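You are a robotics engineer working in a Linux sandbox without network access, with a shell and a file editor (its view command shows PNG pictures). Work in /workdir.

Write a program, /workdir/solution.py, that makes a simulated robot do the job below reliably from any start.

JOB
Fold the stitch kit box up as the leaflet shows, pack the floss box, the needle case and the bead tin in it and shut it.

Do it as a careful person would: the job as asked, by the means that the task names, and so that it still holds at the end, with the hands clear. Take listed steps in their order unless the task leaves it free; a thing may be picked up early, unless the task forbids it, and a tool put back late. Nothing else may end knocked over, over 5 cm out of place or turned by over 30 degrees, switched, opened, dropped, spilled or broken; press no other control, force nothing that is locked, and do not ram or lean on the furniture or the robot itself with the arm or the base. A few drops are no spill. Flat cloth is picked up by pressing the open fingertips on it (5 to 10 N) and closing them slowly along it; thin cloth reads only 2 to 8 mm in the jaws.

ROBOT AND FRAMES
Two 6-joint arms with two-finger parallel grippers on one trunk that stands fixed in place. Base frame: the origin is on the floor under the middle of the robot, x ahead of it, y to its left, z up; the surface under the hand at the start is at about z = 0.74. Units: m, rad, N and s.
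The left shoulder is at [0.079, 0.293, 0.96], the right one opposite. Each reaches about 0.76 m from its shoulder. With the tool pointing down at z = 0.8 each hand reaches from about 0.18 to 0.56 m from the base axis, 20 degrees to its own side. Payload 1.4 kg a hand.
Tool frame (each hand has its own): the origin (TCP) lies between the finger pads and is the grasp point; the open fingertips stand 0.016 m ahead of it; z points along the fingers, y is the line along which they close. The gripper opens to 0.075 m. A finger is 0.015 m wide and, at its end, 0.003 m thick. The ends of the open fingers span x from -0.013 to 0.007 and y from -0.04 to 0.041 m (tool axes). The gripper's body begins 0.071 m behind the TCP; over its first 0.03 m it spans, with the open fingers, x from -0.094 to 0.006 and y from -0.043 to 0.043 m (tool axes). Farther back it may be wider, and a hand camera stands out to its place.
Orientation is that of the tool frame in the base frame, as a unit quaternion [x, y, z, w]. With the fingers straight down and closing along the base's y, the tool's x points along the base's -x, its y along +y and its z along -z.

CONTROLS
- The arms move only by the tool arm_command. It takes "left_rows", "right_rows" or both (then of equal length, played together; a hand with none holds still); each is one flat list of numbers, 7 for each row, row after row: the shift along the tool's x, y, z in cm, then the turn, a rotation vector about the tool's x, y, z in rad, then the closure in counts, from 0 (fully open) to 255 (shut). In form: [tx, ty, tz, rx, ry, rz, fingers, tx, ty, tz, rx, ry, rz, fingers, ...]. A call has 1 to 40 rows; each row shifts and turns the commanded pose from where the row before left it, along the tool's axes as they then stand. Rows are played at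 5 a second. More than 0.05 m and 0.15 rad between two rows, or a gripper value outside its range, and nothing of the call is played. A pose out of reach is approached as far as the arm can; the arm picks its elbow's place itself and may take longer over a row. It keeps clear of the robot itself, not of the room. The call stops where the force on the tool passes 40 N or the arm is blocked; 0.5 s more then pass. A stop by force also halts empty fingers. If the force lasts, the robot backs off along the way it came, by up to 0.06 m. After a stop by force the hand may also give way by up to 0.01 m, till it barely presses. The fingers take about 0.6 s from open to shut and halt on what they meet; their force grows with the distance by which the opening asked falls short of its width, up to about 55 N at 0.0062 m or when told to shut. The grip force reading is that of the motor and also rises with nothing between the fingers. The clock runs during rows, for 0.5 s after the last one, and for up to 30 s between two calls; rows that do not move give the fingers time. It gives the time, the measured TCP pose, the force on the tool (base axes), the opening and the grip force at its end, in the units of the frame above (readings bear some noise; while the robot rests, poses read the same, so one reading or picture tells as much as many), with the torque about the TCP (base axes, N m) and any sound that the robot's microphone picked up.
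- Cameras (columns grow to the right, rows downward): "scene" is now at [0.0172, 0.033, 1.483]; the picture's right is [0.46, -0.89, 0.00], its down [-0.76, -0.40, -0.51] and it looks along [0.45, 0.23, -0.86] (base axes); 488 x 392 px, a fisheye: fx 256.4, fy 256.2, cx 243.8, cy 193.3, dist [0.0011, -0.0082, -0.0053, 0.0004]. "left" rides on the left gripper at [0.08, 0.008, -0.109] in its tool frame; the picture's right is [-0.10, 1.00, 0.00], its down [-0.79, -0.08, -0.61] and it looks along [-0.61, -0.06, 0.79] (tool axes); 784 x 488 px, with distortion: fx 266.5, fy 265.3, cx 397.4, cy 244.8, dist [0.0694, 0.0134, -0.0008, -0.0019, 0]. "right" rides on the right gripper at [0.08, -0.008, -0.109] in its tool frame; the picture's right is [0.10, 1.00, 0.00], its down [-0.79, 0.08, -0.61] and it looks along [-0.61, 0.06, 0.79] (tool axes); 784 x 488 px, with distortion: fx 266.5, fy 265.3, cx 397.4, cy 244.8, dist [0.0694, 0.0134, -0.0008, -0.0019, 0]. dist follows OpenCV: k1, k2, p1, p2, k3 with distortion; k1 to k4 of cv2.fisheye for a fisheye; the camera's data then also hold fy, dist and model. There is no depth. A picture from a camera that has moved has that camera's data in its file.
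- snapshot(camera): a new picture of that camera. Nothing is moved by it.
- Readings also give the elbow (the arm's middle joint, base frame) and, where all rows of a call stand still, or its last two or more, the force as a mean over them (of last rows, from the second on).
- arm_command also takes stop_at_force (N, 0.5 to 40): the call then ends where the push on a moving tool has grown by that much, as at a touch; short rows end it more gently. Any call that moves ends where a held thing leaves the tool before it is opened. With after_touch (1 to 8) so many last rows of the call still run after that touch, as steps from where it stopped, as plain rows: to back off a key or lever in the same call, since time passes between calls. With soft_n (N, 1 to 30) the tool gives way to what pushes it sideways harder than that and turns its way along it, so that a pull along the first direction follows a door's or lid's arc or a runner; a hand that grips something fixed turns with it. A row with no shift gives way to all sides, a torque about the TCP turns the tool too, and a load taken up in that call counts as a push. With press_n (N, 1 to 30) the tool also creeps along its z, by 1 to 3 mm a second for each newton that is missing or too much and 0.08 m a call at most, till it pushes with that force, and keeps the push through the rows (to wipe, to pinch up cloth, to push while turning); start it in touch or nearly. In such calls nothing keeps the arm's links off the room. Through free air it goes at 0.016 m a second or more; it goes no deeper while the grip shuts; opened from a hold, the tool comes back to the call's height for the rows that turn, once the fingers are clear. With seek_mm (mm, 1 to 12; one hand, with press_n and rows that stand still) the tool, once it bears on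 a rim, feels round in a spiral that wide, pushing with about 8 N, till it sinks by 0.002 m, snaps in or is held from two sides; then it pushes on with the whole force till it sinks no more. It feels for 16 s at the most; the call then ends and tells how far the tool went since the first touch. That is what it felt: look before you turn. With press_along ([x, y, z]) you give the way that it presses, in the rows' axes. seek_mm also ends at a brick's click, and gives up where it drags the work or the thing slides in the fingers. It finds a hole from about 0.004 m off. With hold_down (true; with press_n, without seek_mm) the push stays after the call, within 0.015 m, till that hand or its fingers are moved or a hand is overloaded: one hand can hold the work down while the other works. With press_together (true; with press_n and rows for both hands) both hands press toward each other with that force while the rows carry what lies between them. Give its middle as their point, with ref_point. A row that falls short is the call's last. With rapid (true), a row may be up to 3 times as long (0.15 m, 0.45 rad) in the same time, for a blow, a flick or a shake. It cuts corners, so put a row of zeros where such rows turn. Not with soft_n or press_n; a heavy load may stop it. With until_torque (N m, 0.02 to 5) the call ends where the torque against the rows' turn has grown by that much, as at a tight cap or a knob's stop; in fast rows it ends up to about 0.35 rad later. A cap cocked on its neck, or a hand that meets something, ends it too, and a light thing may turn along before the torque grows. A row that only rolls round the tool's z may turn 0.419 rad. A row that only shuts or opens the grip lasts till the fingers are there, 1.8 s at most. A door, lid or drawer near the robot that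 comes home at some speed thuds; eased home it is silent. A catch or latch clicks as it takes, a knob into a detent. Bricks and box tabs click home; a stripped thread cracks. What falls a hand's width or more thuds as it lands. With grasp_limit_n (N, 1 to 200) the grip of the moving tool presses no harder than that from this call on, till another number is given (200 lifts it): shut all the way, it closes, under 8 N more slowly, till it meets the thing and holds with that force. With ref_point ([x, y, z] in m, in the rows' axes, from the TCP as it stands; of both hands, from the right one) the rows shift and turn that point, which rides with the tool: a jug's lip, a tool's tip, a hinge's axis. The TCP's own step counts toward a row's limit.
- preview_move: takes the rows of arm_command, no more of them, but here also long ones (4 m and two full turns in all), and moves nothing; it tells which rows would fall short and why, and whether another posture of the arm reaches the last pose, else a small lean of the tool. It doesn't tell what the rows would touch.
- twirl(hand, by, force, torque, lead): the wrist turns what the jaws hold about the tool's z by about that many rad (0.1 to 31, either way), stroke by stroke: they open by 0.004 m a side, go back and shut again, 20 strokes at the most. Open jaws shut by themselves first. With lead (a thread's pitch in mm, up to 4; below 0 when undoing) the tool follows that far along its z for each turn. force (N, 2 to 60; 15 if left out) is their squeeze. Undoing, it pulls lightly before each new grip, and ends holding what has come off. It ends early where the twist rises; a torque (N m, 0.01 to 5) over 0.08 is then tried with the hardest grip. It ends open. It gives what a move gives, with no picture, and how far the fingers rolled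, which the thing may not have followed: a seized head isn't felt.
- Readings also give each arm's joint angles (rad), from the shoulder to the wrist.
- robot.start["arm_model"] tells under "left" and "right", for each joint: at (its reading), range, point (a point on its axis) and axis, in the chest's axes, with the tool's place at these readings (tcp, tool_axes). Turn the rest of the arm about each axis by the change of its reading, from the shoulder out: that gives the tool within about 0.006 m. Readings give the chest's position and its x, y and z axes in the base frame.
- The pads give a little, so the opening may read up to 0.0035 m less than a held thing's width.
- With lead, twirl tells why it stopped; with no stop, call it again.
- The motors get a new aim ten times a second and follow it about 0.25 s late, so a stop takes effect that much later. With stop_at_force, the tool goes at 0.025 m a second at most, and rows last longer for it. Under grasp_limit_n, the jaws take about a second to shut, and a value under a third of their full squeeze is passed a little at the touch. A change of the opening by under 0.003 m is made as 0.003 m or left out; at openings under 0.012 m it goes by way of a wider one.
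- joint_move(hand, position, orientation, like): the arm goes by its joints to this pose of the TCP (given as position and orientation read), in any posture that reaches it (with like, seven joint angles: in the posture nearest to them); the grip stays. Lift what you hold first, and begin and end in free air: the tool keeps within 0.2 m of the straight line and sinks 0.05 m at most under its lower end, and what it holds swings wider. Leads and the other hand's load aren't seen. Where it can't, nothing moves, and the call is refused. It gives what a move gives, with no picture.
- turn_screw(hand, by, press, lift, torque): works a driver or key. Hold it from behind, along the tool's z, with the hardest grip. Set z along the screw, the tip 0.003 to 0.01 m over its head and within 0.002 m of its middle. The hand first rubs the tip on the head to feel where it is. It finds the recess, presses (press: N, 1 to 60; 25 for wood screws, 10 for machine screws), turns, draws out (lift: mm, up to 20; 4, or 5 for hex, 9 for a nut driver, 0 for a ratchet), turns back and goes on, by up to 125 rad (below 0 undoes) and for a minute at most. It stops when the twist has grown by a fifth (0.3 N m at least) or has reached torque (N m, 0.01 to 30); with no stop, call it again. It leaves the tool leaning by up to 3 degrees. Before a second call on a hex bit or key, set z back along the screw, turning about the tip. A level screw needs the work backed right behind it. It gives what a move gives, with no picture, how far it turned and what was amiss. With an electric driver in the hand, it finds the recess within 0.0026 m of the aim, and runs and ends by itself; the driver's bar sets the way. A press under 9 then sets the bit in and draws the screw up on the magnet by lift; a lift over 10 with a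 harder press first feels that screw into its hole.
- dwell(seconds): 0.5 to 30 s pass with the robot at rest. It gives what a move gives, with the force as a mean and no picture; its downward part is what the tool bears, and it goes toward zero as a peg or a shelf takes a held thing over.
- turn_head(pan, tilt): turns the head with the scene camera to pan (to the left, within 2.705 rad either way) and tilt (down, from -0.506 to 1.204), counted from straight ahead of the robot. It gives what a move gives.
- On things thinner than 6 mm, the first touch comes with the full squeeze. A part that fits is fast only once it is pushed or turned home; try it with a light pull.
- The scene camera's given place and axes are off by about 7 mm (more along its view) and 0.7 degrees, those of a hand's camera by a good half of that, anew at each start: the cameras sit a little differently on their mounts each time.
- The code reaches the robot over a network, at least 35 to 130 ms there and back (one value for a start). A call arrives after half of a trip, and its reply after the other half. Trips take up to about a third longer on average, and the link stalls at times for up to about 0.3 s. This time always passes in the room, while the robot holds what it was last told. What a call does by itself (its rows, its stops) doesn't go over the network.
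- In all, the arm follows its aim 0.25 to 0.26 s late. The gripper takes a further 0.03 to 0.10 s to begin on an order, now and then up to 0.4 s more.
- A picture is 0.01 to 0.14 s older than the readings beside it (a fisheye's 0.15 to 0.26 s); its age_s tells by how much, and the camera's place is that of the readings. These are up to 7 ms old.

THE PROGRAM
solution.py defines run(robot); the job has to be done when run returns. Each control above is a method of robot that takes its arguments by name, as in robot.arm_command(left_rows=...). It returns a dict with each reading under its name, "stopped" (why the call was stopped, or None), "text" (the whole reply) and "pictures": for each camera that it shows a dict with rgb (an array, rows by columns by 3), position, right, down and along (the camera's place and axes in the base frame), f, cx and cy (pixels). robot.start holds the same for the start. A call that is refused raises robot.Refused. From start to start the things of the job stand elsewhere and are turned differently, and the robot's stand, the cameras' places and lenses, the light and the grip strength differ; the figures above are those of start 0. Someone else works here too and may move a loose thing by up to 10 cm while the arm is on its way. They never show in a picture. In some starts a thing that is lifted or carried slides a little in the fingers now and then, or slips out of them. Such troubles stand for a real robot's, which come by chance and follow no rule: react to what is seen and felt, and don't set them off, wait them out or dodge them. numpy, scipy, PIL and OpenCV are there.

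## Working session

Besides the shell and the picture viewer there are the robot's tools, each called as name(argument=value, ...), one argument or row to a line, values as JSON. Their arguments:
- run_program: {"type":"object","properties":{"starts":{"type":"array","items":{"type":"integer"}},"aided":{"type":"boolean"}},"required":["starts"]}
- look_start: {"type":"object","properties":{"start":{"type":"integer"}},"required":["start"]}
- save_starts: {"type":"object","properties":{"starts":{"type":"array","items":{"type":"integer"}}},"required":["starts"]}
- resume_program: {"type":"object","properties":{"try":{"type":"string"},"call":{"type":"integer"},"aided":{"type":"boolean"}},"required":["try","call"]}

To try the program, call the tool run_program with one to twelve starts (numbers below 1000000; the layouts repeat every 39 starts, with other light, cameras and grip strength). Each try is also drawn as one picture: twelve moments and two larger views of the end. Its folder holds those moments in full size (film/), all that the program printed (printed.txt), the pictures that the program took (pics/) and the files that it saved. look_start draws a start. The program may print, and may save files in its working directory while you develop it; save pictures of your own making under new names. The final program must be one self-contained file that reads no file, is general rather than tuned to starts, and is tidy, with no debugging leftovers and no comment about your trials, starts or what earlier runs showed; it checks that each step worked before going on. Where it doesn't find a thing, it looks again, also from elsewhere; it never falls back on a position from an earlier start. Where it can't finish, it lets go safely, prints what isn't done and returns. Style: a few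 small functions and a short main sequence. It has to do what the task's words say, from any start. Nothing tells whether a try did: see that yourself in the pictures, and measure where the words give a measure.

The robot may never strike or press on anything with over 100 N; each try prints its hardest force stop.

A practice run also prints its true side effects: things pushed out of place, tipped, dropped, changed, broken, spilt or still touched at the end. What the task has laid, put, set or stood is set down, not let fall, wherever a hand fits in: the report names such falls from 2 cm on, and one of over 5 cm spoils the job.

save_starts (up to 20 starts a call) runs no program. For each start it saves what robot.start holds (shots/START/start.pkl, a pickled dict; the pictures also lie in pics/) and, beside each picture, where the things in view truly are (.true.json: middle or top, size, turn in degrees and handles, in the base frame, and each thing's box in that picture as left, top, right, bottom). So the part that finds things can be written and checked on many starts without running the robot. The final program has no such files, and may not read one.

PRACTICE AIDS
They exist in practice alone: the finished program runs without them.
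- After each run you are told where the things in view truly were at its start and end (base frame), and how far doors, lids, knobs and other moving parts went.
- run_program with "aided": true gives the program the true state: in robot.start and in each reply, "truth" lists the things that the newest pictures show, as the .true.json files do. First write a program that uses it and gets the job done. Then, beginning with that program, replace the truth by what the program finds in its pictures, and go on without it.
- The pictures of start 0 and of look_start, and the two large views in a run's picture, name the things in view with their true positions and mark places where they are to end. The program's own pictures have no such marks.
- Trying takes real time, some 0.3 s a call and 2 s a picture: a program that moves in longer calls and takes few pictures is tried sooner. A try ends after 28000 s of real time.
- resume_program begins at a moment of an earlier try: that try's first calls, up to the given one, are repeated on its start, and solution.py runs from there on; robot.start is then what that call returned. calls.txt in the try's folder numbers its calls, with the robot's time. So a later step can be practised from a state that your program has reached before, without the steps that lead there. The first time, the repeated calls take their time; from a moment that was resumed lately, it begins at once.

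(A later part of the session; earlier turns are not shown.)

```bash
cd /workdir; python3 - <<'EOF'
import glob,cv2,numpy as np
A=[];B=[]
for d in sorted(glob.glob('runs/085_start*')):
    fs=sorted(glob.glob(d+'/pics/*.png'))
    sc=[f for f in fs if 'scene' in f]
    def tile(f):
        im=cv2.resize(cv2.imread(f)[110:280,130:350],(374,289),interpolation=cv2.INTER_CUBIC); cv2.putText(im,d[-4:],(5,18),0,0.6,(0,255,255),2); return im
    r=[f for f in fs if 'right' in f]
    im=cv2.rotate(cv2.imread(r[-4]),cv2.ROTATE_180)[130:,160:624]; im=cv2.resize(im,(374,289),interpolation=cv2.INTER_AREA); cv2.putText(im,d[-4:],(5,18),0,0.6,(0,255,255),2)
    A.append(im); B.append(tile(sc[-1]))
for n,I in (('a',A),('b',B)):
    cv2.imwrite(f'my/{n}.png',np.vstack([np.hstack(I[i:i+4]) for i in range(0,12,4)]))
EOF
cmp solution.py my/final_085.py && echo same; cmp solution.py runs/085_start2028/solution.py && echo same_as_run
```

```text
same
same_as_run
```

View /workdir/my/a.png

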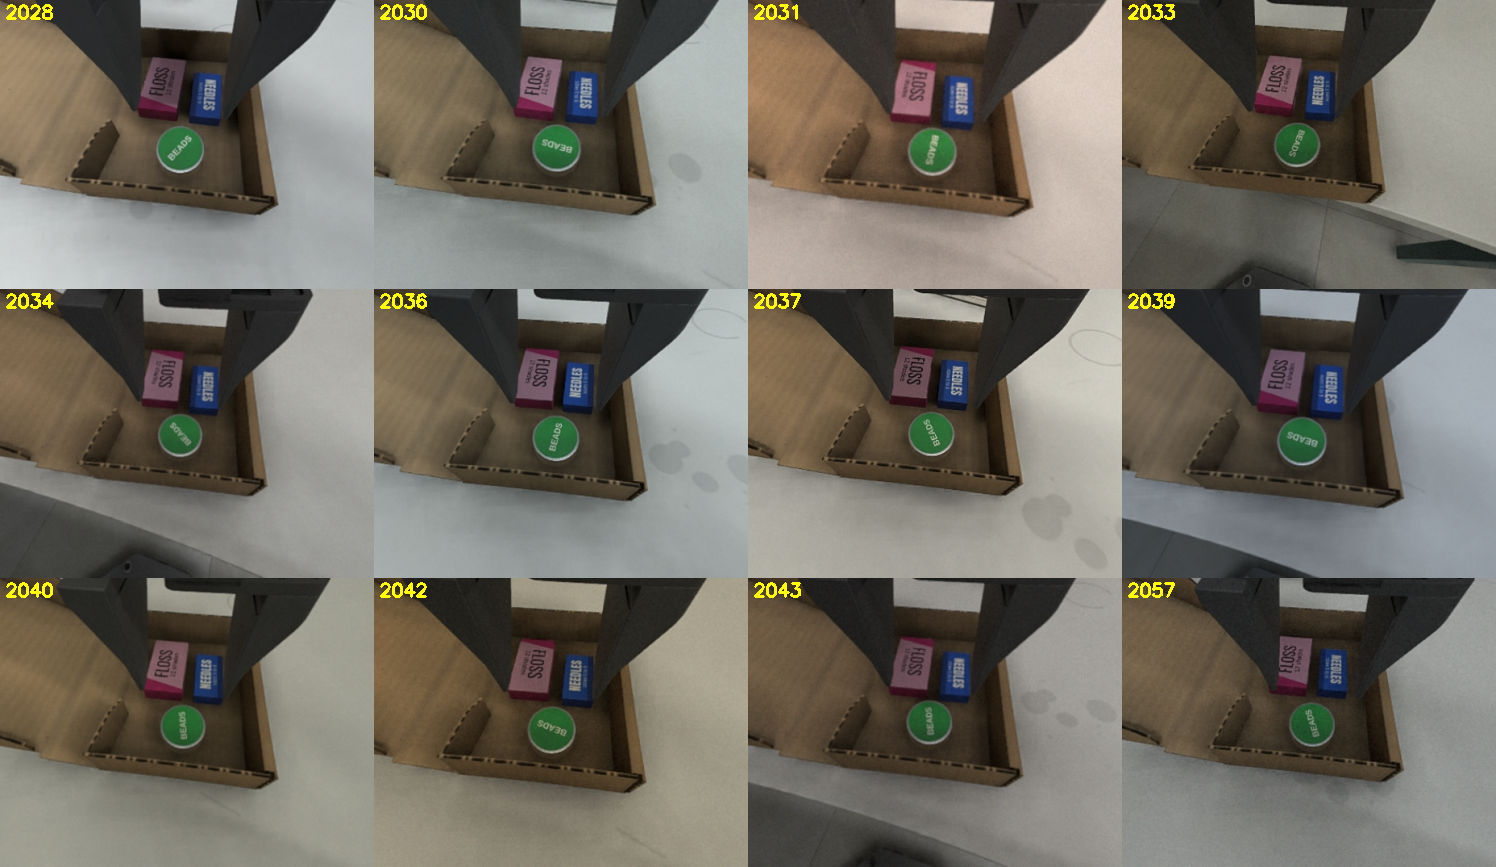

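View /workdir/my/b.png

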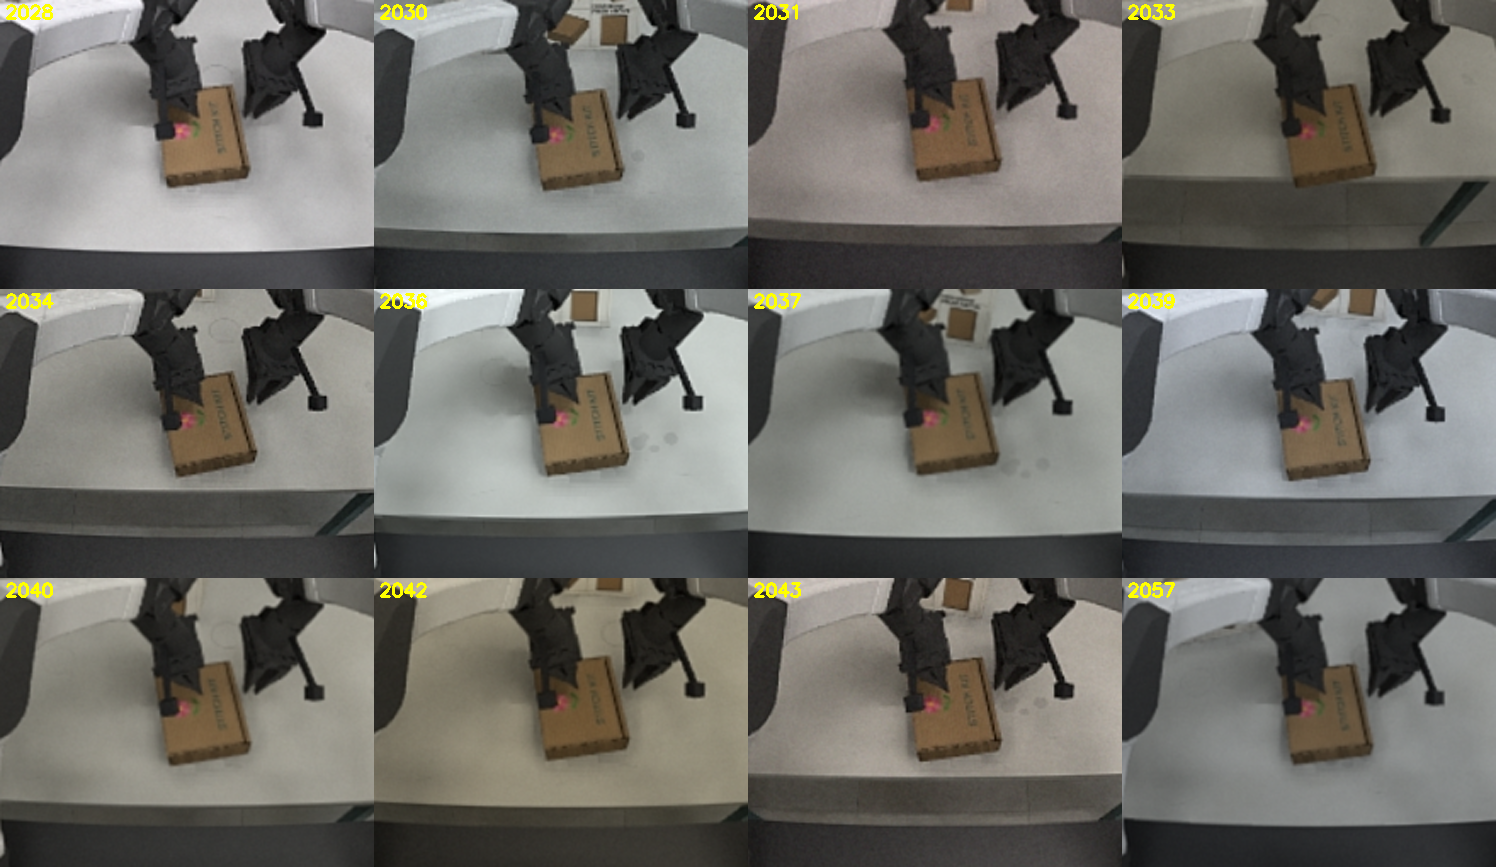

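View /workdir/runs/085_start2057/film.png

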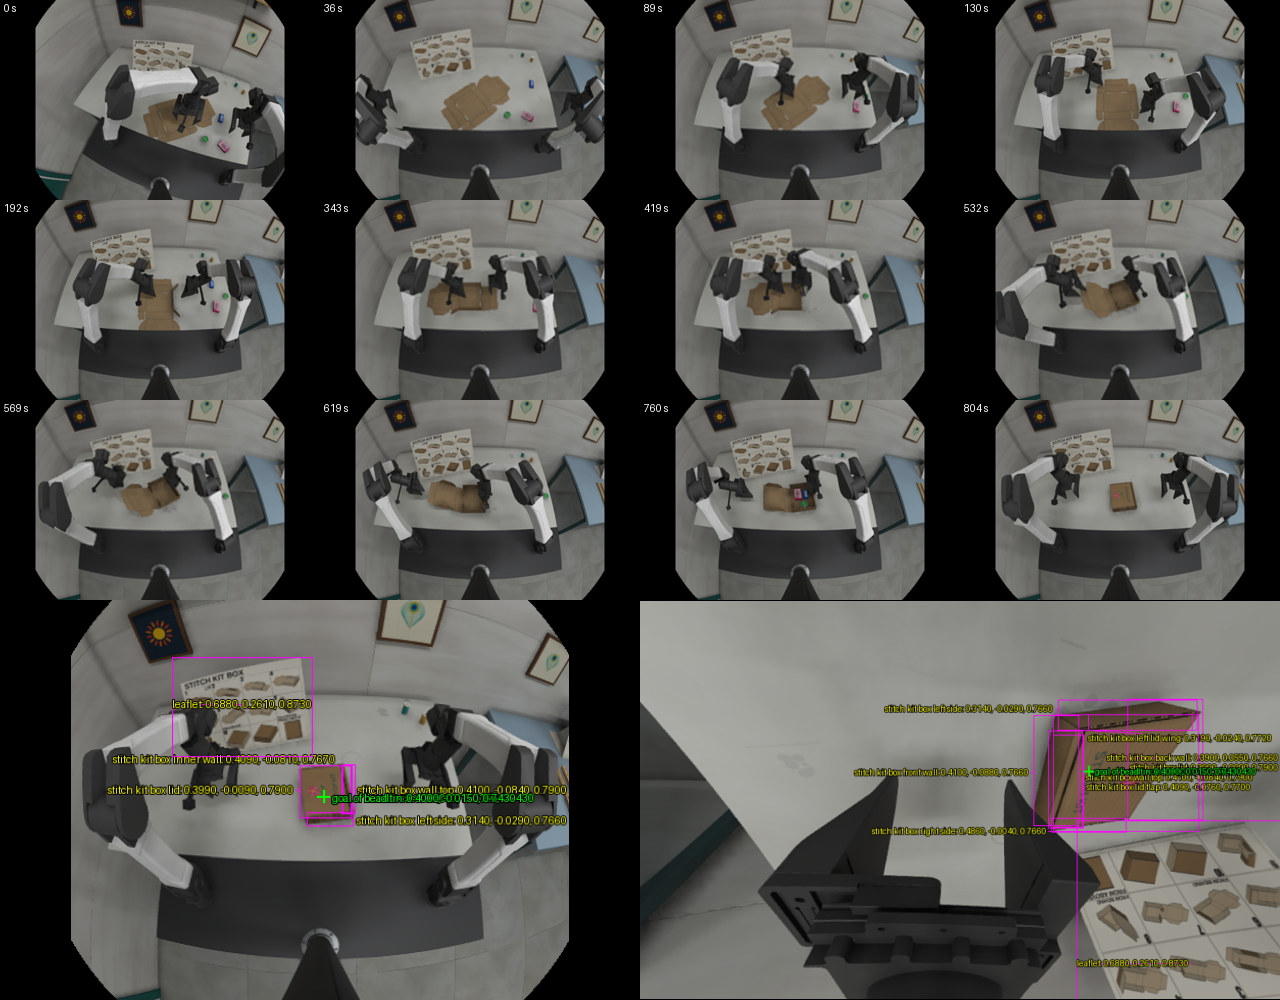

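```bash
cd /workdir; grep -n "support\|share = \|print(\|#" solution.py | cut -c1-170; for s in 2034 2043; do echo; grep snapshot runs/085_start$s/calls.txt | awk '{printf "%s ", $1}'; done
```

```text
14:# Lengths are in mm and angles in degrees; heights count from the table top.
83:# ---------------------------------------------------------------- the blank
84:# Box axes: u along the front wall, v from the front wall to the lid, z up.
142:# ---------------------------------------------------------------- pictures
165:        if (self.white < 0.75 * usual_white).any():  # the card fills the picture
323:                best, place, share = score, (xs[i + half], ys[j + half], wrap(yaw)), score / shape.sum()
397:        else:  # lying flat, or on its side
435:# ---------------------------------------------------------------- the arms
438:STIFFNESS = np.array([72, 72, 72, 9, 9, 9]) * 1000.0  # of the joints, in N mm / rad
439:MOST_LAG = 112  # the arm counts as blocked when it trails its command by much more
487:        self.offsets = np.zeros(6)  # a shift, and the angles by which the wrist's joints are misread
488:        self.learnt = []  # the offsets found at each look
492:        self.adrift = False  # whether the command is known only roughly
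591:        self.whites = {}  # the table's colour in each camera's first picture
593:        self.swaying = False  # the soft arms swing on for a while after a move, unseen by their readings
634:            # Card that springs from between the fingers stops a call too, which does no harm.
687:# ---------------------------------------------------------------- looking and moving about
688:# Places (x, y, yaw) of the box at which both hands reach it.
702:        self.grip = None  # the right hand's pose in box axes, while it holds the front wall
703:        self.in_work = {}  # the folds that a setback may leave at any of some angles
772:            share = self.box.search(view, self.box.place[2] + np.arange(-spread, spread, 5))
799:    # ---- moving the box
828:            middle = np.array([goal[0], goal[1] + 110 * (left < -40)])  # keeps the lid's sweep off the items
907:# ---------------------------------------------------------------- the items
911:    picked_at = None  # the right hand's pose where it took up the item that it holds
945:        over = raised(T, 60) @ frame(p=-60 * T[2, 0] * X)  # in line with the camera's view
950:        # The more the hand leans, the less its camera can be trusted.
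1067:        if held is not None:  # it may have slid along in the fingers
1080:# ---------------------------------------------------------------- folding
1081:# How a finger pad carries an edge up, in steps of its bearing from the crease and its push inward and up:
1082:# the first steps, those to try in turn after them, and the bearing that is enough.
1262:        self.swing_ear(self.left, ('back ear', s), 145 if s > 0 else 168)  # the fingers are broader on their far side
1272:        if folds['lid'] > 15 and folds['back'] < 20:  # the lid has bent instead, as an ear is in the back's way
1391:# ---------------------------------------------------------------- the job
1423:            print(f'Setback ({what}): {trouble}')
1433:    print('Not done: ' + '; '.join(step[0] for step in to_do) if to_do else 'The box is folded, packed and shut.')

3 6 7 8 9 10 12 15 23 26 34 37 41 43 46 54 57 60 64 68 88 90 91 95 99 119 121 122 126 130 132 135 139 143 145 149 153 157 159 164 168 182 184 185 200 205 209 213 215 219 223 227 229 234 238 240 246 248 249 250 251 255 257 262 264 268 270 275 277 281 283 288 290 295 298 303 309 311 314 319 325 327 330 335 341 344 347 349 365 366 
3 6 7 8 9 10 12 15 23 26 29 32 35 38 41 45 49 69 71 72 76 80 99 101 102 106 110 112 115 119 123 125 129 133 137 139 144 148 161 163 164 179 184 188 192 194 198 202 206 208 213 217 219 225 227 228 229 230 234 236 241 243 247 249 254 256 260 262 267 269 274 277 282 288 290 293 298 304 306 309 314 316 319 324 330 333 336 338 352 353 
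```

run_program(
  starts=[2045,2046,2047,2048,2050,2051,2058,2059,2060,2062,2065,2066],
)

```text
start 2045: the program ran to its end; ended at 792 s after 365 calls; force stops 0; side effects: none; picture: runs/086_start2045/film.png
truly, at the start (base frame, m): stitch kit box middle [0.44, 0.143, 0.741], turned 8.0 degrees; floss box middle [0.488, -0.224, 0.75], turned 50.0 degrees; stitch kit box inside top [0.44, 0.145, 0.743], turned 8.0 degrees; needle case middle [0.46, -0.094, 0.748], turned -128.0 degrees; bead tin middle [0.613, -0.078, 0.749], turned -134.0 degrees; stitch kit box left side middle [0.33, 0.128, 0.741], turned to 0.0 degrees (shut 90.0, open 0.0); stitch kit box left front ear middle [0.343, 0.032, 0.741], turned to -0.0 degrees (shut 90.0, open 0.0); stitch kit box left back ear middle [0.318, 0.223, 0.741], turned to 0.0 degrees (shut 90.0, open 0.0); stitch kit box front wall middle [0.453, 0.048, 0.741], turned to -0.0 degrees (shut 90.0, open 0.0); stitch kit box back wall middle [0.427, 0.238, 0.741], turned to -0.0 degrees (shut 90.0, open 0.0); stitch kit box wall top middle [0.456, 0.021, 0.741], turned to -0.0 degrees (shut 90.0, open 0.0); stitch kit box inner wall middle [0.46, -0.006, 0.741], turned to 0.0 degrees (shut 90.0, open 0.0); stitch kit box left lid wing middle [0.316, 0.317, 0.741], turned to 0.0 degrees (shut 90.0, open 0.0); stitch kit box lid middle [0.415, 0.327, 0.741], turned to -0.0 degrees (shut 90.0, open 0.0); stitch kit box right side middle [0.55, 0.157, 0.741], turned to 0.0 degrees (shut 90.0, open 0.0); stitch kit box right front ear middle [0.563, 0.061, 0.741], turned to -0.0 degrees (shut 90.0, open 0.0)
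truly, at the end (base frame, m): stitch kit box middle [0.401, -0.011, 0.741], turned 8.0 degrees; stitch kit box inside top [0.401, -0.009, 0.743], turned 8.0 degrees; stitch kit box wall top middle [0.411, -0.079, 0.79], turned to 83.8 degrees (shut 90.0, open 0.0); stitch kit box front wall middle [0.412, -0.082, 0.766], turned to 89.4 degrees (shut 90.0, open 0.0); stitch kit box inner wall middle [0.411, -0.075, 0.767], turned to 95.3 degrees (shut 90.0, open 0.0); stitch kit box lid flap middle [0.41, -0.071, 0.77], turned to 87.7 degrees (shut 90.0, open 0.0); stitch kit box back wall middle [0.39, 0.061, 0.766], turned to 87.7 degrees (shut 90.0, open 0.0); stitch kit box left back ear middle [0.333, 0.046, 0.765], turned to 93.8 degrees (shut 90.0, open 0.0); stitch kit box right back ear middle [0.45, 0.064, 0.766], turned to 93.0 degrees (shut 90.0, open 0.0); stitch kit box left side middle [0.316, -0.023, 0.766], turned to 91.0 degrees (shut 90.0, open 0.0); stitch kit box left lid wing middle [0.32, -0.019, 0.772], turned to 91.5 degrees (shut 90.0, open 0.0); stitch kit box lid middle [0.4, -0.004, 0.79], turned to 92.0 degrees (shut 90.0, open 0.0); stitch kit box right lid wing middle [0.48, 0.005, 0.772], turned to 93.7 degrees (shut 90.0, open 0.0); stitch kit box right side middle [0.487, 0.002, 0.766], turned to 89.8 degrees (shut 90.0, open 0.0)
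truly, parts that move: stitch kit box left side turns from 90 (shut) to 0 (open) degrees: 0 at the start, 0 to 149.4 on the way, 91 at the end; stitch kit box left front ear turns from 90 (shut) to 0 (open) degrees: -0 at the start, -39 to 156.1 on the way, 89.6 at the end; stitch kit box left back ear turns from 90 (shut) to 0 (open) degrees: 0 at the start, -38.9 to 172 on the way, 93.8 at the end; stitch kit box front wall turns from 90 (shut) to 0 (open) degrees: -0 at the start, -0 to 90.5 on the way, 89.4 at the end; stitch kit box back wall turns from 90 (shut) to 0 (open) degrees: -0 at the start, -1 to 90.8 on the way, 87.7 at the end; stitch kit box wall top turns from 90 (shut) to 0 (open) degrees: -0 at the start, -0 to 97.6 on the way, 83.8 at the end; stitch kit box inner wall turns from 90 (shut) to 0 (open) degrees: 0 at the start, 0 to 109.4 on the way, 95.3 at the end; stitch kit box left lid wing turns from 90 (shut) to 0 (open) degrees: 0 at the start, -0.4 to 153.7 on the way, 91.5 at the end
The box is folded, packed and shut.

start 2046: the program ran to its end; ended at 773 s after 370 calls; force stops 0; side effects: none; picture: runs/086_start2046/film.png
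truly, at the start (base frame, m): stitch kit box middle [0.448, 0.201, 0.741], turned 16.0 degrees; floss box middle [0.516, -0.163, 0.75], turned 72.0 degrees; stitch kit box inside top [0.447, 0.202, 0.743], turned 16.0 degrees; needle case middle [0.463, -0.03, 0.748], turned -15.0 degrees; bead tin middle [0.354, -0.032, 0.749], turned -77.0 degrees; stitch kit box left back ear middle [0.315, 0.262, 0.741], turned to 0.0 degrees (shut 90.0, open 0.0); stitch kit box back wall middle [0.421, 0.293, 0.741], turned to -0.0 degrees (shut 90.0, open 0.0); stitch kit box left side middle [0.341, 0.17, 0.741], turned to 0.0 degrees (shut 90.0, open 0.0); stitch kit box left lid wing middle [0.299, 0.355, 0.741], turned to 0.0 degrees (shut 90.0, open 0.0); stitch kit box lid middle [0.396, 0.38, 0.741], turned to 0.0 degrees (shut 90.0, open 0.0); stitch kit box right back ear middle [0.527, 0.323, 0.741], turned to 0.0 degrees (shut 90.0, open 0.0); stitch kit box right lid wing middle [0.491, 0.41, 0.741], turned to 0.0 degrees (shut 90.0, open 0.0); stitch kit box right side middle [0.554, 0.232, 0.741], turned to 0.0 degrees (shut 90.0, open 0.0); stitch kit box left front ear middle [0.369, 0.077, 0.741], turned to -0.0 degrees (shut 90.0, open 0.0); stitch kit box front wall middle [0.474, 0.109, 0.741], turned to -0.0 degrees (shut 90.0, open 0.0); stitch kit box lid flap middle [0.372, 0.462, 0.741], turned to 0.0 degrees (shut 90.0, open 0.0)
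truly, at the end (base frame, m): stitch kit box middle [0.402, -0.014, 0.741], turned 8.0 degrees; stitch kit box inside top [0.402, -0.013, 0.743], turned 8.0 degrees; stitch kit box wall top middle [0.412, -0.082, 0.79], turned to 82.7 degrees (shut 90.0, open 0.0); stitch kit box front wall middle [0.412, -0.086, 0.766], turned to 89.4 degrees (shut 90.0, open 0.0); stitch kit box inner wall middle [0.411, -0.078, 0.767], turned to 96.4 degrees (shut 90.0, open 0.0); stitch kit box lid flap middle [0.411, -0.074, 0.77], turned to 87.2 degrees (shut 90.0, open 0.0); stitch kit box back wall middle [0.392, 0.058, 0.766], turned to 87.5 degrees (shut 90.0, open 0.0); stitch kit box left back ear middle [0.334, 0.044, 0.765], turned to 91.0 degrees (shut 90.0, open 0.0); stitch kit box right back ear middle [0.452, 0.061, 0.766], turned to 90.8 degrees (shut 90.0, open 0.0); stitch kit box left side middle [0.317, -0.026, 0.766], turned to 90.6 degrees (shut 90.0, open 0.0); stitch kit box left lid wing middle [0.321, -0.022, 0.771], turned to 91.1 degrees (shut 90.0, open 0.0); stitch kit box lid middle [0.401, -0.007, 0.79], turned to 92.4 degrees (shut 90.0, open 0.0); stitch kit box right lid wing middle [0.482, 0.001, 0.772], turned to 94.0 degrees (shut 90.0, open 0.0); stitch kit box right side middle [0.488, -0.002, 0.766], turned to 89.7 degrees (shut 90.0, open 0.0); leaflet middle [0.758, 0.123, 0.873], turned -111.0 degrees
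truly, parts that move: stitch kit box left back ear turns from 90 (shut) to 0 (open) degrees: 0 at the start, -28.2 to 172 on the way, 91 at the end; stitch kit box back wall turns from 90 (shut) to 0 (open) degrees: -0 at the start, -1 to 90.8 on the way, 87.5 at the end; stitch kit box left side turns from 90 (shut) to 0 (open) degrees: 0 at the start, 0 to 146.9 on the way, 90.6 at the end; stitch kit box left lid wing turns from 90 (shut) to 0 (open) degrees: 0 at the start, -1.2 to 153.1 on the way, 91.1 at the end; stitch kit box lid turns from 90 (shut) to 0 (open) degrees: 0 at the start, -0.7 to 92.4 on the way, 92.4 at the end; stitch kit box right back ear turns from 90 (shut) to 0 (open) degrees: 0 at the start, -31.5 to 162.5 on the way, 90.8 at the end; stitch kit box right lid wing turns from 90 (shut) to 0 (open) degrees: 0 at the start, 0 to 158.3 on the way, 94 at the end; stitch kit box right side turns from 90 (shut) to 0 (open) degrees: 0 at the start, 0 to 147.6 on the way, 89.7 at the end
The box is folded, packed and shut.

start 2047: the program ran to its end; ended at 778 s after 354 calls; force stops 0; side effects: none; picture: runs/086_start2047/film.png
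truly, at the start (base frame, m): stitch kit box middle [0.433, 0.048, 0.741], turned -1.0 degrees; floss box middle [0.342, -0.232, 0.75], turned 161.0 degrees; stitch kit box inside top [0.433, 0.05, 0.743], turned -1.0 degrees; needle case middle [0.529, -0.203, 0.748], turned -123.0 degrees; bead tin middle [0.316, -0.334, 0.749], turned -19.0 degrees; stitch kit box left side middle [0.322, 0.049, 0.741], turned to 0.0 degrees (shut 90.0, open 0.0); stitch kit box left back ear middle [0.323, 0.144, 0.741], turned to 0.0 degrees (shut 90.0, open 0.0); stitch kit box left front ear middle [0.321, -0.049, 0.741], turned to -0.0 degrees (shut 90.0, open 0.0); stitch kit box back wall middle [0.434, 0.144, 0.741], turned to -0.0 degrees (shut 90.0, open 0.0); stitch kit box left lid wing middle [0.334, 0.238, 0.741], turned to 0.0 degrees (shut 90.0, open 0.0); stitch kit box front wall middle [0.432, -0.048, 0.741], turned to -0.0 degrees (shut 90.0, open 0.0); stitch kit box inner wall middle [0.432, -0.102, 0.741], turned to 0.0 degrees (shut 90.0, open 0.0); stitch kit box wall top middle [0.432, -0.075, 0.741], turned to -0.0 degrees (shut 90.0, open 0.0); stitch kit box lid middle [0.435, 0.234, 0.741], turned to 0.0 degrees (shut 90.0, open 0.0); stitch kit box right side middle [0.544, 0.047, 0.741], turned to 0.0 degrees (shut 90.0, open 0.0); stitch kit box right back ear middle [0.544, 0.142, 0.741], turned to 0.0 degrees (shut 90.0, open 0.0)
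truly, at the end (base frame, m): stitch kit box middle [0.399, -0.01, 0.741], turned 8.0 degrees; stitch kit box inside top [0.399, -0.009, 0.743], turned 8.0 degrees; stitch kit box wall top middle [0.409, -0.078, 0.79], turned to 83.3 degrees (shut 90.0, open 0.0); stitch kit box front wall middle [0.41, -0.081, 0.766], turned to 89.4 degrees (shut 90.0, open 0.0); stitch kit box inner wall middle [0.409, -0.074, 0.767], turned to 95.8 degrees (shut 90.0, open 0.0); stitch kit box lid flap middle [0.408, -0.07, 0.769], turned to 87.3 degrees (shut 90.0, open 0.0); stitch kit box back wall middle [0.389, 0.062, 0.766], turned to 87.9 degrees (shut 90.0, open 0.0); stitch kit box left back ear middle [0.331, 0.047, 0.766], turned to 93.8 degrees (shut 90.0, open 0.0); stitch kit box right back ear middle [0.449, 0.064, 0.766], turned to 93.8 degrees (shut 90.0, open 0.0); stitch kit box left side middle [0.314, -0.023, 0.766], turned to 89.9 degrees (shut 90.0, open 0.0); stitch kit box left lid wing middle [0.318, -0.018, 0.771], turned to 90.7 degrees (shut 90.0, open 0.0); stitch kit box lid middle [0.398, -0.004, 0.789], turned to 92.4 degrees (shut 90.0, open 0.0); stitch kit box right lid wing middle [0.479, 0.005, 0.771], turned to 93.6 degrees (shut 90.0, open 0.0); stitch kit box right side middle [0.485, 0.002, 0.766], turned to 89.8 degrees (shut 90.0, open 0.0)
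truly, parts that move: stitch kit box left side turns from 90 (shut) to 0 (open) degrees: 0 at the start, -0.1 to 158.3 on the way, 89.9 at the end; stitch kit box left back ear turns from 90 (shut) to 0 (open) degrees: 0 at the start, -70.3 to 172 on the way, 93.8 at the end; stitch kit box left front ear turns from 90 (shut) to 0 (open) degrees: -0 at the start, -70.3 to 149.1 on the way, 89.6 at the end; stitch kit box back wall turns from 90 (shut) to 0 (open) degrees: -0 at the start, -1 to 90.8 on the way, 87.9 at the end; stitch kit box left lid wing turns from 90 (shut) to 0 (open) degrees: 0 at the start, -0.7 to 153.9 on the way, 90.7 at the end; stitch kit box front wall turns from 90 (shut) to 0 (open) degrees: -0 at the start, -0 to 90.5 on the way, 89.4 at the end; stitch kit box inner wall turns from 90 (shut) to 0 (open) degrees: 0 at the start, -1 to 109.5 on the way, 95.8 at the end; stitch kit box wall top turns from 90 (shut) to 0 (open) degrees: -0 at the start, -0 to 97.5 on the way, 83.3 at the end
The box is folded, packed and shut.

start 2048: the program ran to its end; ended at 777 s after 378 calls; force stops 0; side effects: none; picture: runs/086_start2048/film.png
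truly, at the start (base frame, m): stitch kit box middle [0.45, 0.145, 0.741], turned -14.0 degrees; floss box middle [0.421, -0.183, 0.75], turned 32.0 degrees; stitch kit box inside top [0.451, 0.147, 0.743], turned -14.0 degrees; needle case middle [0.438, -0.327, 0.748], turned 66.0 degrees; bead tin middle [0.568, -0.167, 0.749], turned 1.0 degrees; stitch kit box left front ear middle [0.32, 0.076, 0.741], turned to -0.0 degrees (shut 90.0, open 0.0); stitch kit box left side middle [0.343, 0.171, 0.741], turned to 0.0 degrees (shut 90.0, open 0.0); stitch kit box front wall middle [0.428, 0.052, 0.741], turned to -0.0 degrees (shut 90.0, open 0.0); stitch kit box left back ear middle [0.365, 0.264, 0.741], turned to 0.0 degrees (shut 90.0, open 0.0); stitch kit box wall top middle [0.421, 0.025, 0.741], turned to -0.0 degrees (shut 90.0, open 0.0); stitch kit box inner wall middle [0.415, -0.001, 0.741], turned to 0.0 degrees (shut 90.0, open 0.0); stitch kit box back wall middle [0.473, 0.238, 0.741], turned to -0.0 degrees (shut 90.0, open 0.0); stitch kit box left lid wing middle [0.398, 0.353, 0.741], turned to 0.0 degrees (shut 90.0, open 0.0); stitch kit box right front ear middle [0.535, 0.024, 0.741], turned to -0.0 degrees (shut 90.0, open 0.0); stitch kit box right side middle [0.558, 0.119, 0.741], turned to 0.0 degrees (shut 90.0, open 0.0); stitch kit box lid middle [0.494, 0.326, 0.741], turned to 0.0 degrees (shut 90.0, open 0.0)
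truly, at the end (base frame, m): stitch kit box middle [0.402, -0.017, 0.741], turned 9.0 degrees; stitch kit box inside top [0.402, -0.015, 0.743], turned 9.0 degrees; stitch kit box wall top middle [0.412, -0.085, 0.79], turned to 85.0 degrees (shut 90.0, open 0.0); stitch kit box front wall middle [0.413, -0.088, 0.766], turned to 89.4 degrees (shut 90.0, open 0.0); stitch kit box inner wall middle [0.412, -0.081, 0.766], turned to 94.1 degrees (shut 90.0, open 0.0); stitch kit box lid flap middle [0.411, -0.076, 0.765], turned to 85.3 degrees (shut 90.0, open 0.0); stitch kit box back wall middle [0.391, 0.055, 0.766], turned to 87.6 degrees (shut 90.0, open 0.0); stitch kit box left back ear middle [0.333, 0.041, 0.766], turned to 90.8 degrees (shut 90.0, open 0.0); stitch kit box left side middle [0.316, -0.03, 0.766], turned to 89.7 degrees (shut 90.0, open 0.0); stitch kit box left lid wing middle [0.32, -0.024, 0.769], turned to 91.2 degrees (shut 90.0, open 0.0); stitch kit box right back ear middle [0.451, 0.059, 0.766], turned to 90.4 degrees (shut 90.0, open 0.0); stitch kit box lid middle [0.401, -0.01, 0.787], turned to 94.4 degrees (shut 90.0, open 0.0); stitch kit box right lid wing middle [0.481, 0.0, 0.769], turned to 92.9 degrees (shut 90.0, open 0.0); stitch kit box right side middle [0.487, -0.004, 0.766], turned to 89.7 degrees (shut 90.0, open 0.0)
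truly, parts that move: stitch kit box left front ear turns from 90 (shut) to 0 (open) degrees: -0 at the start, -69.4 to 154 on the way, 89.6 at the end; stitch kit box left side turns from 90 (shut) to 0 (open) degrees: 0 at the start, 0 to 158.1 on the way, 89.7 at the end; stitch kit box front wall turns from 90 (shut) to 0 (open) degrees: -0 at the start, -0 to 90.5 on the way, 89.4 at the end; stitch kit box left back ear turns from 90 (shut) to 0 (open) degrees: 0 at the start, -69.4 to 172 on the way, 90.8 at the end; stitch kit box wall top turns from 90 (shut) to 0 (open) degrees: -0 at the start, -0 to 97.6 on the way, 85 at the end; stitch kit box inner wall turns from 90 (shut) to 0 (open) degrees: 0 at the start, 0 to 109.6 on the way, 94.1 at the end; stitch kit box back wall turns from 90 (shut) to 0 (open) degrees: -0 at the start, -1.1 to 90.8 on the way, 87.6 at the end; stitch kit box left lid wing turns from 90 (shut) to 0 (open) degrees: 0 at the start, -2 to 153.8 on the way, 91.2 at the end
Setback (pack the floss box): stopped in row 3 (right hand): the held thing left the tool; the commanded pose is now the measured one
The box is folded, packed and shut.

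start 2050: the program ran to its end; ended at 842 s after 387 calls; force stops 0; side effects: none; picture: runs/086_start2050/film.png
truly, at the start (base frame, m): stitch kit box middle [0.513, 0.204, 0.741], turned 26.0 degrees; floss box middle [0.565, -0.049, 0.75], turned 156.0 degrees; stitch kit box inside top [0.512, 0.206, 0.743], turned 26.0 degrees; needle case middle [0.343, -0.073, 0.748], turned 90.0 degrees; bead tin middle [0.371, -0.221, 0.749], turned -1.0 degrees; stitch kit box left back ear middle [0.372, 0.241, 0.741], turned to 0.0 degrees (shut 90.0, open 0.0); stitch kit box left side middle [0.413, 0.156, 0.741], turned to 0.0 degrees (shut 90.0, open 0.0); stitch kit box left lid wing middle [0.34, 0.33, 0.741], turned to 0.0 degrees (shut 90.0, open 0.0); stitch kit box back wall middle [0.471, 0.29, 0.741], turned to -0.0 degrees (shut 90.0, open 0.0); stitch kit box lid middle [0.431, 0.372, 0.741], turned to 0.0 degrees (shut 90.0, open 0.0); stitch kit box left front ear middle [0.456, 0.068, 0.741], turned to -0.0 degrees (shut 90.0, open 0.0); stitch kit box front wall middle [0.555, 0.118, 0.741], turned to -0.0 degrees (shut 90.0, open 0.0); stitch kit box lid flap middle [0.393, 0.449, 0.741], turned to 0.0 degrees (shut 90.0, open 0.0); stitch kit box right back ear middle [0.57, 0.338, 0.741], turned to 0.0 degrees (shut 90.0, open 0.0); stitch kit box wall top middle [0.567, 0.094, 0.741], turned to -0.0 degrees (shut 90.0, open 0.0); stitch kit box right lid wing middle [0.519, 0.418, 0.741], turned to 0.0 degrees (shut 90.0, open 0.0)
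truly, at the end (base frame, m): stitch kit box middle [0.4, -0.022, 0.741], turned 9.0 degrees; stitch kit box inside top [0.4, -0.02, 0.743], turned 9.0 degrees; stitch kit box wall top middle [0.412, -0.089, 0.79], turned to 84.6 degrees (shut 90.0, open 0.0); stitch kit box front wall middle [0.412, -0.093, 0.766], turned to 89.4 degrees (shut 90.0, open 0.0); stitch kit box inner wall middle [0.411, -0.086, 0.767], turned to 94.5 degrees (shut 90.0, open 0.0); stitch kit box lid flap middle [0.41, -0.081, 0.77], turned to 87.0 degrees (shut 90.0, open 0.0); stitch kit box back wall middle [0.389, 0.05, 0.766], turned to 87.4 degrees (shut 90.0, open 0.0); stitch kit box left back ear middle [0.331, 0.036, 0.765], turned to 90.0 degrees (shut 90.0, open 0.0); stitch kit box left side middle [0.315, -0.036, 0.766], turned to 90.6 degrees (shut 90.0, open 0.0); stitch kit box left lid wing middle [0.319, -0.031, 0.771], turned to 91.9 degrees (shut 90.0, open 0.0); stitch kit box right back ear middle [0.448, 0.055, 0.765], turned to 90.0 degrees (shut 90.0, open 0.0); stitch kit box lid middle [0.399, -0.015, 0.789], turned to 92.7 degrees (shut 90.0, open 0.0); stitch kit box right lid wing middle [0.48, -0.004, 0.771], turned to 92.6 degrees (shut 90.0, open 0.0); stitch kit box right side middle [0.486, -0.008, 0.766], turned to 90.1 degrees (shut 90.0, open 0.0)
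truly, parts that move: stitch kit box left back ear turns from 90 (shut) to 0 (open) degrees: 0 at the start, -41 to 172 on the way, 90 at the end; stitch kit box left side turns from 90 (shut) to 0 (open) degrees: 0 at the start, 0 to 149.9 on the way, 90.6 at the end; stitch kit box left lid wing turns from 90 (shut) to 0 (open) degrees: 0 at the start, 0 to 155.9 on the way, 91.9 at the end; stitch kit box back wall turns from 90 (shut) to 0 (open) degrees: -0 at the start, -0.9 to 90.8 on the way, 87.4 at the end; stitch kit box lid turns from 90 (shut) to 0 (open) degrees: 0 at the start, -1.4 to 94.2 on the way, 92.7 at the end; stitch kit box left front ear turns from 90 (shut) to 0 (open) degrees: -0 at the start, -41 to 154 on the way, 89.6 at the end; stitch kit box front wall turns from 90 (shut) to 0 (open) degrees: -0 at the start, -0 to 90.5 on the way, 89.4 at the end; stitch kit box lid flap turns from 90 (shut) to 0 (open) degrees: 0 at the start, -17.5 to 126.2 on the way, 87 at the end
Setback (pack the needle case): the needle case is not in the fingers
The box is folded, packed and shut.

start 2051: the program ran to its end; ended at 738 s after 349 calls; force stops 0; side effects: none; picture: runs/086_start2051/film.png
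truly, at the start (base frame, m): stitch kit box middle [0.386, -0.004, 0.741], turned -24.0 degrees; floss box middle [0.481, -0.32, 0.75], turned 116.0 degrees; stitch kit box inside top [0.387, -0.003, 0.743], turned -24.0 degrees; needle case middle [0.355, -0.272, 0.748], turned 93.0 degrees; bead tin middle [0.571, -0.189, 0.749], turned 32.0 degrees; stitch kit box left side middle [0.285, 0.041, 0.741], turned to 0.0 degrees (shut 90.0, open 0.0); stitch kit box left front ear middle [0.246, -0.048, 0.741], turned to -0.0 degrees (shut 90.0, open 0.0); stitch kit box inner wall middle [0.326, -0.141, 0.741], turned to 0.0 degrees (shut 90.0, open 0.0); stitch kit box wall top middle [0.336, -0.117, 0.741], turned to -0.0 degrees (shut 90.0, open 0.0); stitch kit box front wall middle [0.348, -0.092, 0.741], turned to -0.0 degrees (shut 90.0, open 0.0); stitch kit box left back ear middle [0.324, 0.128, 0.741], turned to 0.0 degrees (shut 90.0, open 0.0); stitch kit box right front ear middle [0.448, -0.138, 0.741], turned to -0.0 degrees (shut 90.0, open 0.0); stitch kit box back wall middle [0.425, 0.084, 0.741], turned to -0.0 degrees (shut 90.0, open 0.0); stitch kit box right side middle [0.488, -0.049, 0.741], turned to 0.0 degrees (shut 90.0, open 0.0); stitch kit box left lid wing middle [0.371, 0.209, 0.741], turned to 0.0 degrees (shut 90.0, open 0.0); stitch kit box lid middle [0.462, 0.166, 0.741], turned to -0.0 degrees (shut 90.0, open 0.0)
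truly, at the end (base frame, m): stitch kit box middle [0.4, -0.024, 0.741], turned 7.0 degrees; stitch kit box inside top [0.4, -0.022, 0.743], turned 7.0 degrees; stitch kit box wall top middle [0.408, -0.092, 0.79], turned to 84.4 degrees (shut 90.0, open 0.0); stitch kit box front wall middle [0.409, -0.095, 0.766], turned to 89.4 degrees (shut 90.0, open 0.0); stitch kit box inner wall middle [0.408, -0.088, 0.767], turned to 94.7 degrees (shut 90.0, open 0.0); stitch kit box lid flap middle [0.407, -0.083, 0.771], turned to 87.4 degrees (shut 90.0, open 0.0); stitch kit box back wall middle [0.391, 0.048, 0.766], turned to 87.4 degrees (shut 90.0, open 0.0); stitch kit box left back ear middle [0.332, 0.036, 0.766], turned to 90.3 degrees (shut 90.0, open 0.0); stitch kit box left side middle [0.314, -0.035, 0.766], turned to 89.9 degrees (shut 90.0, open 0.0); stitch kit box left lid wing middle [0.318, -0.03, 0.772], turned to 90.8 degrees (shut 90.0, open 0.0); stitch kit box right back ear middle [0.45, 0.051, 0.766], turned to 90.3 degrees (shut 90.0, open 0.0); stitch kit box lid middle [0.399, -0.017, 0.79], turned to 92.1 degrees (shut 90.0, open 0.0); stitch kit box right lid wing middle [0.48, -0.01, 0.772], turned to 93.5 degrees (shut 90.0, open 0.0); stitch kit box right side middle [0.486, -0.013, 0.766], turned to 89.7 degrees (shut 90.0, open 0.0); leaflet middle [0.7, 0.085, 0.873], turned -96.0 degrees
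truly, parts that move: stitch kit box left side turns from 90 (shut) to 0 (open) degrees: 0 at the start, 0 to 147.3 on the way, 89.9 at the end; stitch kit box left front ear turns from 90 (shut) to 0 (open) degrees: -0 at the start, -30.2 to 155 on the way, 89.6 at the end; stitch kit box inner wall turns from 90 (shut) to 0 (open) degrees: 0 at the start, 0 to 109.4 on the way, 94.7 at the end; stitch kit box wall top turns from 90 (shut) to 0 (open) degrees: -0 at the start, -0 to 97.6 on the way, 84.4 at the end; stitch kit box front wall turns from 90 (shut) to 0 (open) degrees: -0 at the start, -0 to 90.6 on the way, 89.4 at the end; stitch kit box left back ear turns from 90 (shut) to 0 (open) degrees: 0 at the start, -30.1 to 172 on the way, 90.3 at the end; stitch kit box right front ear turns from 90 (shut) to 0 (open) degrees: -0 at the start, -46.1 to 146.1 on the way, 89.6 at the end; stitch kit box back wall turns from 90 (shut) to 0 (open) degrees: -0 at the start, -0.9 to 90.8 on the way, 87.4 at the end
The box is folded, packed and shut.

start 2058: the program ran to its end; ended at 865 s after 406 calls; force stops 1, the hardest at 40 N; side effects: none; picture: runs/086_start2058/film.png
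truly, at the start (base frame, m): stitch kit box middle [0.438, 0.141, 0.741], turned -8.0 degrees; floss box middle [0.599, -0.104, 0.75], turned -28.0 degrees; stitch kit box inside top [0.439, 0.143, 0.743], turned -8.0 degrees; needle case middle [0.396, -0.176, 0.748], turned 168.0 degrees; bead tin middle [0.595, -0.22, 0.749], turned -100.0 degrees; stitch kit box left front ear middle [0.315, 0.06, 0.741], turned to -0.0 degrees (shut 90.0, open 0.0); stitch kit box left side middle [0.329, 0.157, 0.741], turned to 0.0 degrees (shut 90.0, open 0.0); stitch kit box front wall middle [0.425, 0.046, 0.741], turned to -0.0 degrees (shut 90.0, open 0.0); stitch kit box wall top middle [0.421, 0.019, 0.741], turned to -0.0 degrees (shut 90.0, open 0.0); stitch kit box inner wall middle [0.418, -0.007, 0.741], turned to 0.0 degrees (shut 90.0, open 0.0); stitch kit box left back ear middle [0.342, 0.251, 0.741], turned to 0.0 degrees (shut 90.0, open 0.0); stitch kit box back wall middle [0.452, 0.236, 0.741], turned to -0.0 degrees (shut 90.0, open 0.0); stitch kit box right front ear middle [0.534, 0.029, 0.741], turned to -0.0 degrees (shut 90.0, open 0.0); stitch kit box right side middle [0.548, 0.126, 0.741], turned to 0.0 degrees (shut 90.0, open 0.0); stitch kit box left lid wing middle [0.366, 0.343, 0.741], turned to 0.0 degrees (shut 90.0, open 0.0); stitch kit box lid middle [0.464, 0.326, 0.741], turned to 0.0 degrees (shut 90.0, open 0.0)
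truly, at the end (base frame, m): stitch kit box middle [0.406, -0.011, 0.741], turned 8.0 degrees; stitch kit box inside top [0.405, -0.009, 0.743], turned 8.0 degrees; stitch kit box wall top middle [0.415, -0.079, 0.79], turned to 82.7 degrees (shut 90.0, open 0.0); stitch kit box front wall middle [0.416, -0.082, 0.766], turned to 89.4 degrees (shut 90.0, open 0.0); stitch kit box inner wall middle [0.415, -0.075, 0.767], turned to 96.4 degrees (shut 90.0, open 0.0); stitch kit box lid flap middle [0.414, -0.071, 0.764], turned to 84.8 degrees (shut 90.0, open 0.0); stitch kit box back wall middle [0.395, 0.061, 0.766], turned to 87.6 degrees (shut 90.0, open 0.0); stitch kit box left back ear middle [0.337, 0.048, 0.766], turned to 90.2 degrees (shut 90.0, open 0.0); stitch kit box right back ear middle [0.455, 0.065, 0.766], turned to 89.8 degrees (shut 90.0, open 0.0); stitch kit box left side middle [0.32, -0.023, 0.766], turned to 89.8 degrees (shut 90.0, open 0.0); stitch kit box left lid wing middle [0.324, -0.018, 0.768], turned to 91.4 degrees (shut 90.0, open 0.0); stitch kit box lid middle [0.405, -0.004, 0.787], turned to 94.9 degrees (shut 90.0, open 0.0); stitch kit box right lid wing middle [0.485, 0.005, 0.768], turned to 93.1 degrees (shut 90.0, open 0.0); stitch kit box right side middle [0.491, 0.001, 0.766], turned to 89.7 degrees (shut 90.0, open 0.0); leaflet middle [0.755, 0.204, 0.873], turned -102.0 degrees
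truly, parts that move: stitch kit box left front ear turns from 90 (shut) to 0 (open) degrees: -0 at the start, -74.1 to 152.1 on the way, 89.6 at the end; stitch kit box left side turns from 90 (shut) to 0 (open) degrees: 0 at the start, 0 to 159.5 on the way, 89.8 at the end; stitch kit box front wall turns from 90 (shut) to 0 (open) degrees: -0 at the start, -0 to 90.5 on the way, 89.4 at the end; stitch kit box wall top turns from 90 (shut) to 0 (open) degrees: -0 at the start, -0 to 97.6 on the way, 82.7 at the end; stitch kit box inner wall turns from 90 (shut) to 0 (open) degrees: 0 at the start, 0 to 109.6 on the way, 96.4 at the end; stitch kit box left back ear turns from 90 (shut) to 0 (open) degrees: 0 at the start, -74 to 172 on the way, 90.2 at the end; stitch kit box back wall turns from 90 (shut) to 0 (open) degrees: -0 at the start, -1 to 90.8 on the way, 87.6 at the end; stitch kit box right front ear turns from 90 (shut) to 0 (open) degrees: -0 at the start, -32 to 139.9 on the way, 89.6 at the end
Setback (make room): the bead tin is not in the fingers
Setback (make room): stopped in row 8 (right hand): the force on the tool passed its limit at 40 N (the readings are from after the stop); the commanded pose is now the measured one
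Setback (pack the bead tin): stopped in row 7 (right hand): the held thing left the tool; the commanded pose is now the measured one
The box is folded, packed and shut.

start 2059: the program ran to its end; ended at 764 s after 358 calls; force stops 0; side effects: none; picture: runs/086_start2059/film.png
truly, at the start (base frame, m): stitch kit box middle [0.48, 0.06, 0.741], turned 19.0 degrees; floss box middle [0.587, -0.349, 0.75], turned -31.0 degrees; stitch kit box inside top [0.479, 0.062, 0.743], turned 19.0 degrees; needle case middle [0.515, -0.2, 0.748], turned 74.0 degrees; bead tin middle [0.403, -0.189, 0.749], turned -134.0 degrees; stitch kit box left back ear middle [0.344, 0.113, 0.741], turned to 0.0 degrees (shut 90.0, open 0.0); stitch kit box left side middle [0.376, 0.023, 0.741], turned to 0.0 degrees (shut 90.0, open 0.0); stitch kit box left lid wing middle [0.322, 0.205, 0.741], turned to 0.0 degrees (shut 90.0, open 0.0); stitch kit box back wall middle [0.448, 0.15, 0.741], turned to -0.0 degrees (shut 90.0, open 0.0); stitch kit box left front ear middle [0.408, -0.069, 0.741], turned to -0.0 degrees (shut 90.0, open 0.0); stitch kit box lid middle [0.418, 0.236, 0.741], turned to -0.0 degrees (shut 90.0, open 0.0); stitch kit box front wall middle [0.512, -0.03, 0.741], turned to -0.0 degrees (shut 90.0, open 0.0); stitch kit box wall top middle [0.521, -0.056, 0.741], turned to -0.0 degrees (shut 90.0, open 0.0); stitch kit box inner wall middle [0.53, -0.081, 0.741], turned to 0.0 degrees (shut 90.0, open 0.0); stitch kit box lid flap middle [0.389, 0.317, 0.741], turned to 0.0 degrees (shut 90.0, open 0.0); stitch kit box right back ear middle [0.552, 0.187, 0.741], turned to 0.0 degrees (shut 90.0, open 0.0)
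truly, at the end (base frame, m): stitch kit box middle [0.402, -0.019, 0.741], turned 7.0 degrees; stitch kit box inside top [0.402, -0.017, 0.743], turned 7.0 degrees; stitch kit box wall top middle [0.411, -0.087, 0.79], turned to 86.4 degrees (shut 90.0, open 0.0); stitch kit box front wall middle [0.411, -0.09, 0.766], turned to 89.4 degrees (shut 90.0, open 0.0); stitch kit box inner wall middle [0.411, -0.083, 0.766], turned to 92.7 degrees (shut 90.0, open 0.0); stitch kit box lid flap middle [0.41, -0.079, 0.77], turned to 87.6 degrees (shut 90.0, open 0.0); stitch kit box back wall middle [0.393, 0.053, 0.766], turned to 87.9 degrees (shut 90.0, open 0.0); stitch kit box left back ear middle [0.334, 0.039, 0.766], turned to 93.6 degrees (shut 90.0, open 0.0); stitch kit box left side middle [0.316, -0.03, 0.766], turned to 89.7 degrees (shut 90.0, open 0.0); stitch kit box left lid wing middle [0.32, -0.026, 0.771], turned to 90.1 degrees (shut 90.0, open 0.0); stitch kit box right back ear middle [0.452, 0.055, 0.766], turned to 93.2 degrees (shut 90.0, open 0.0); stitch kit box lid middle [0.401, -0.012, 0.789], turned to 92.1 degrees (shut 90.0, open 0.0); stitch kit box right lid wing middle [0.482, -0.005, 0.771], turned to 93.0 degrees (shut 90.0, open 0.0); stitch kit box right side middle [0.488, -0.008, 0.766], turned to 89.9 degrees (shut 90.0, open 0.0)
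truly, parts that move: stitch kit box left back ear turns from 90 (shut) to 0 (open) degrees: 0 at the start, -32.6 to 172 on the way, 93.6 at the end; stitch kit box left side turns from 90 (shut) to 0 (open) degrees: 0 at the start, 0 to 147.8 on the way, 89.7 at the end; stitch kit box left lid wing turns from 90 (shut) to 0 (open) degrees: 0 at the start, -1.1 to 151.6 on the way, 90.1 at the end; stitch kit box back wall turns from 90 (shut) to 0 (open) degrees: -0 at the start, -1.1 to 90.8 on the way, 87.9 at the end; stitch kit box left front ear turns from 90 (shut) to 0 (open) degrees: -0 at the start, -32.7 to 156.7 on the way, 89.6 at the end; stitch kit box lid turns from 90 (shut) to 0 (open) degrees: -0 at the start, -0.2 to 93 on the way, 92.1 at the end; stitch kit box front wall turns from 90 (shut) to 0 (open) degrees: -0 at the start, -0 to 90.5 on the way, 89.4 at the end; stitch kit box wall top turns from 90 (shut) to 0 (open) degrees: -0 at the start, -0 to 97.6 on the way, 86.4 at the end
The box is folded, packed and shut.

start 2060: the program ran to its end; ended at 807 s after 375 calls; force stops 0; side effects: none; picture: runs/086_start2060/film.png
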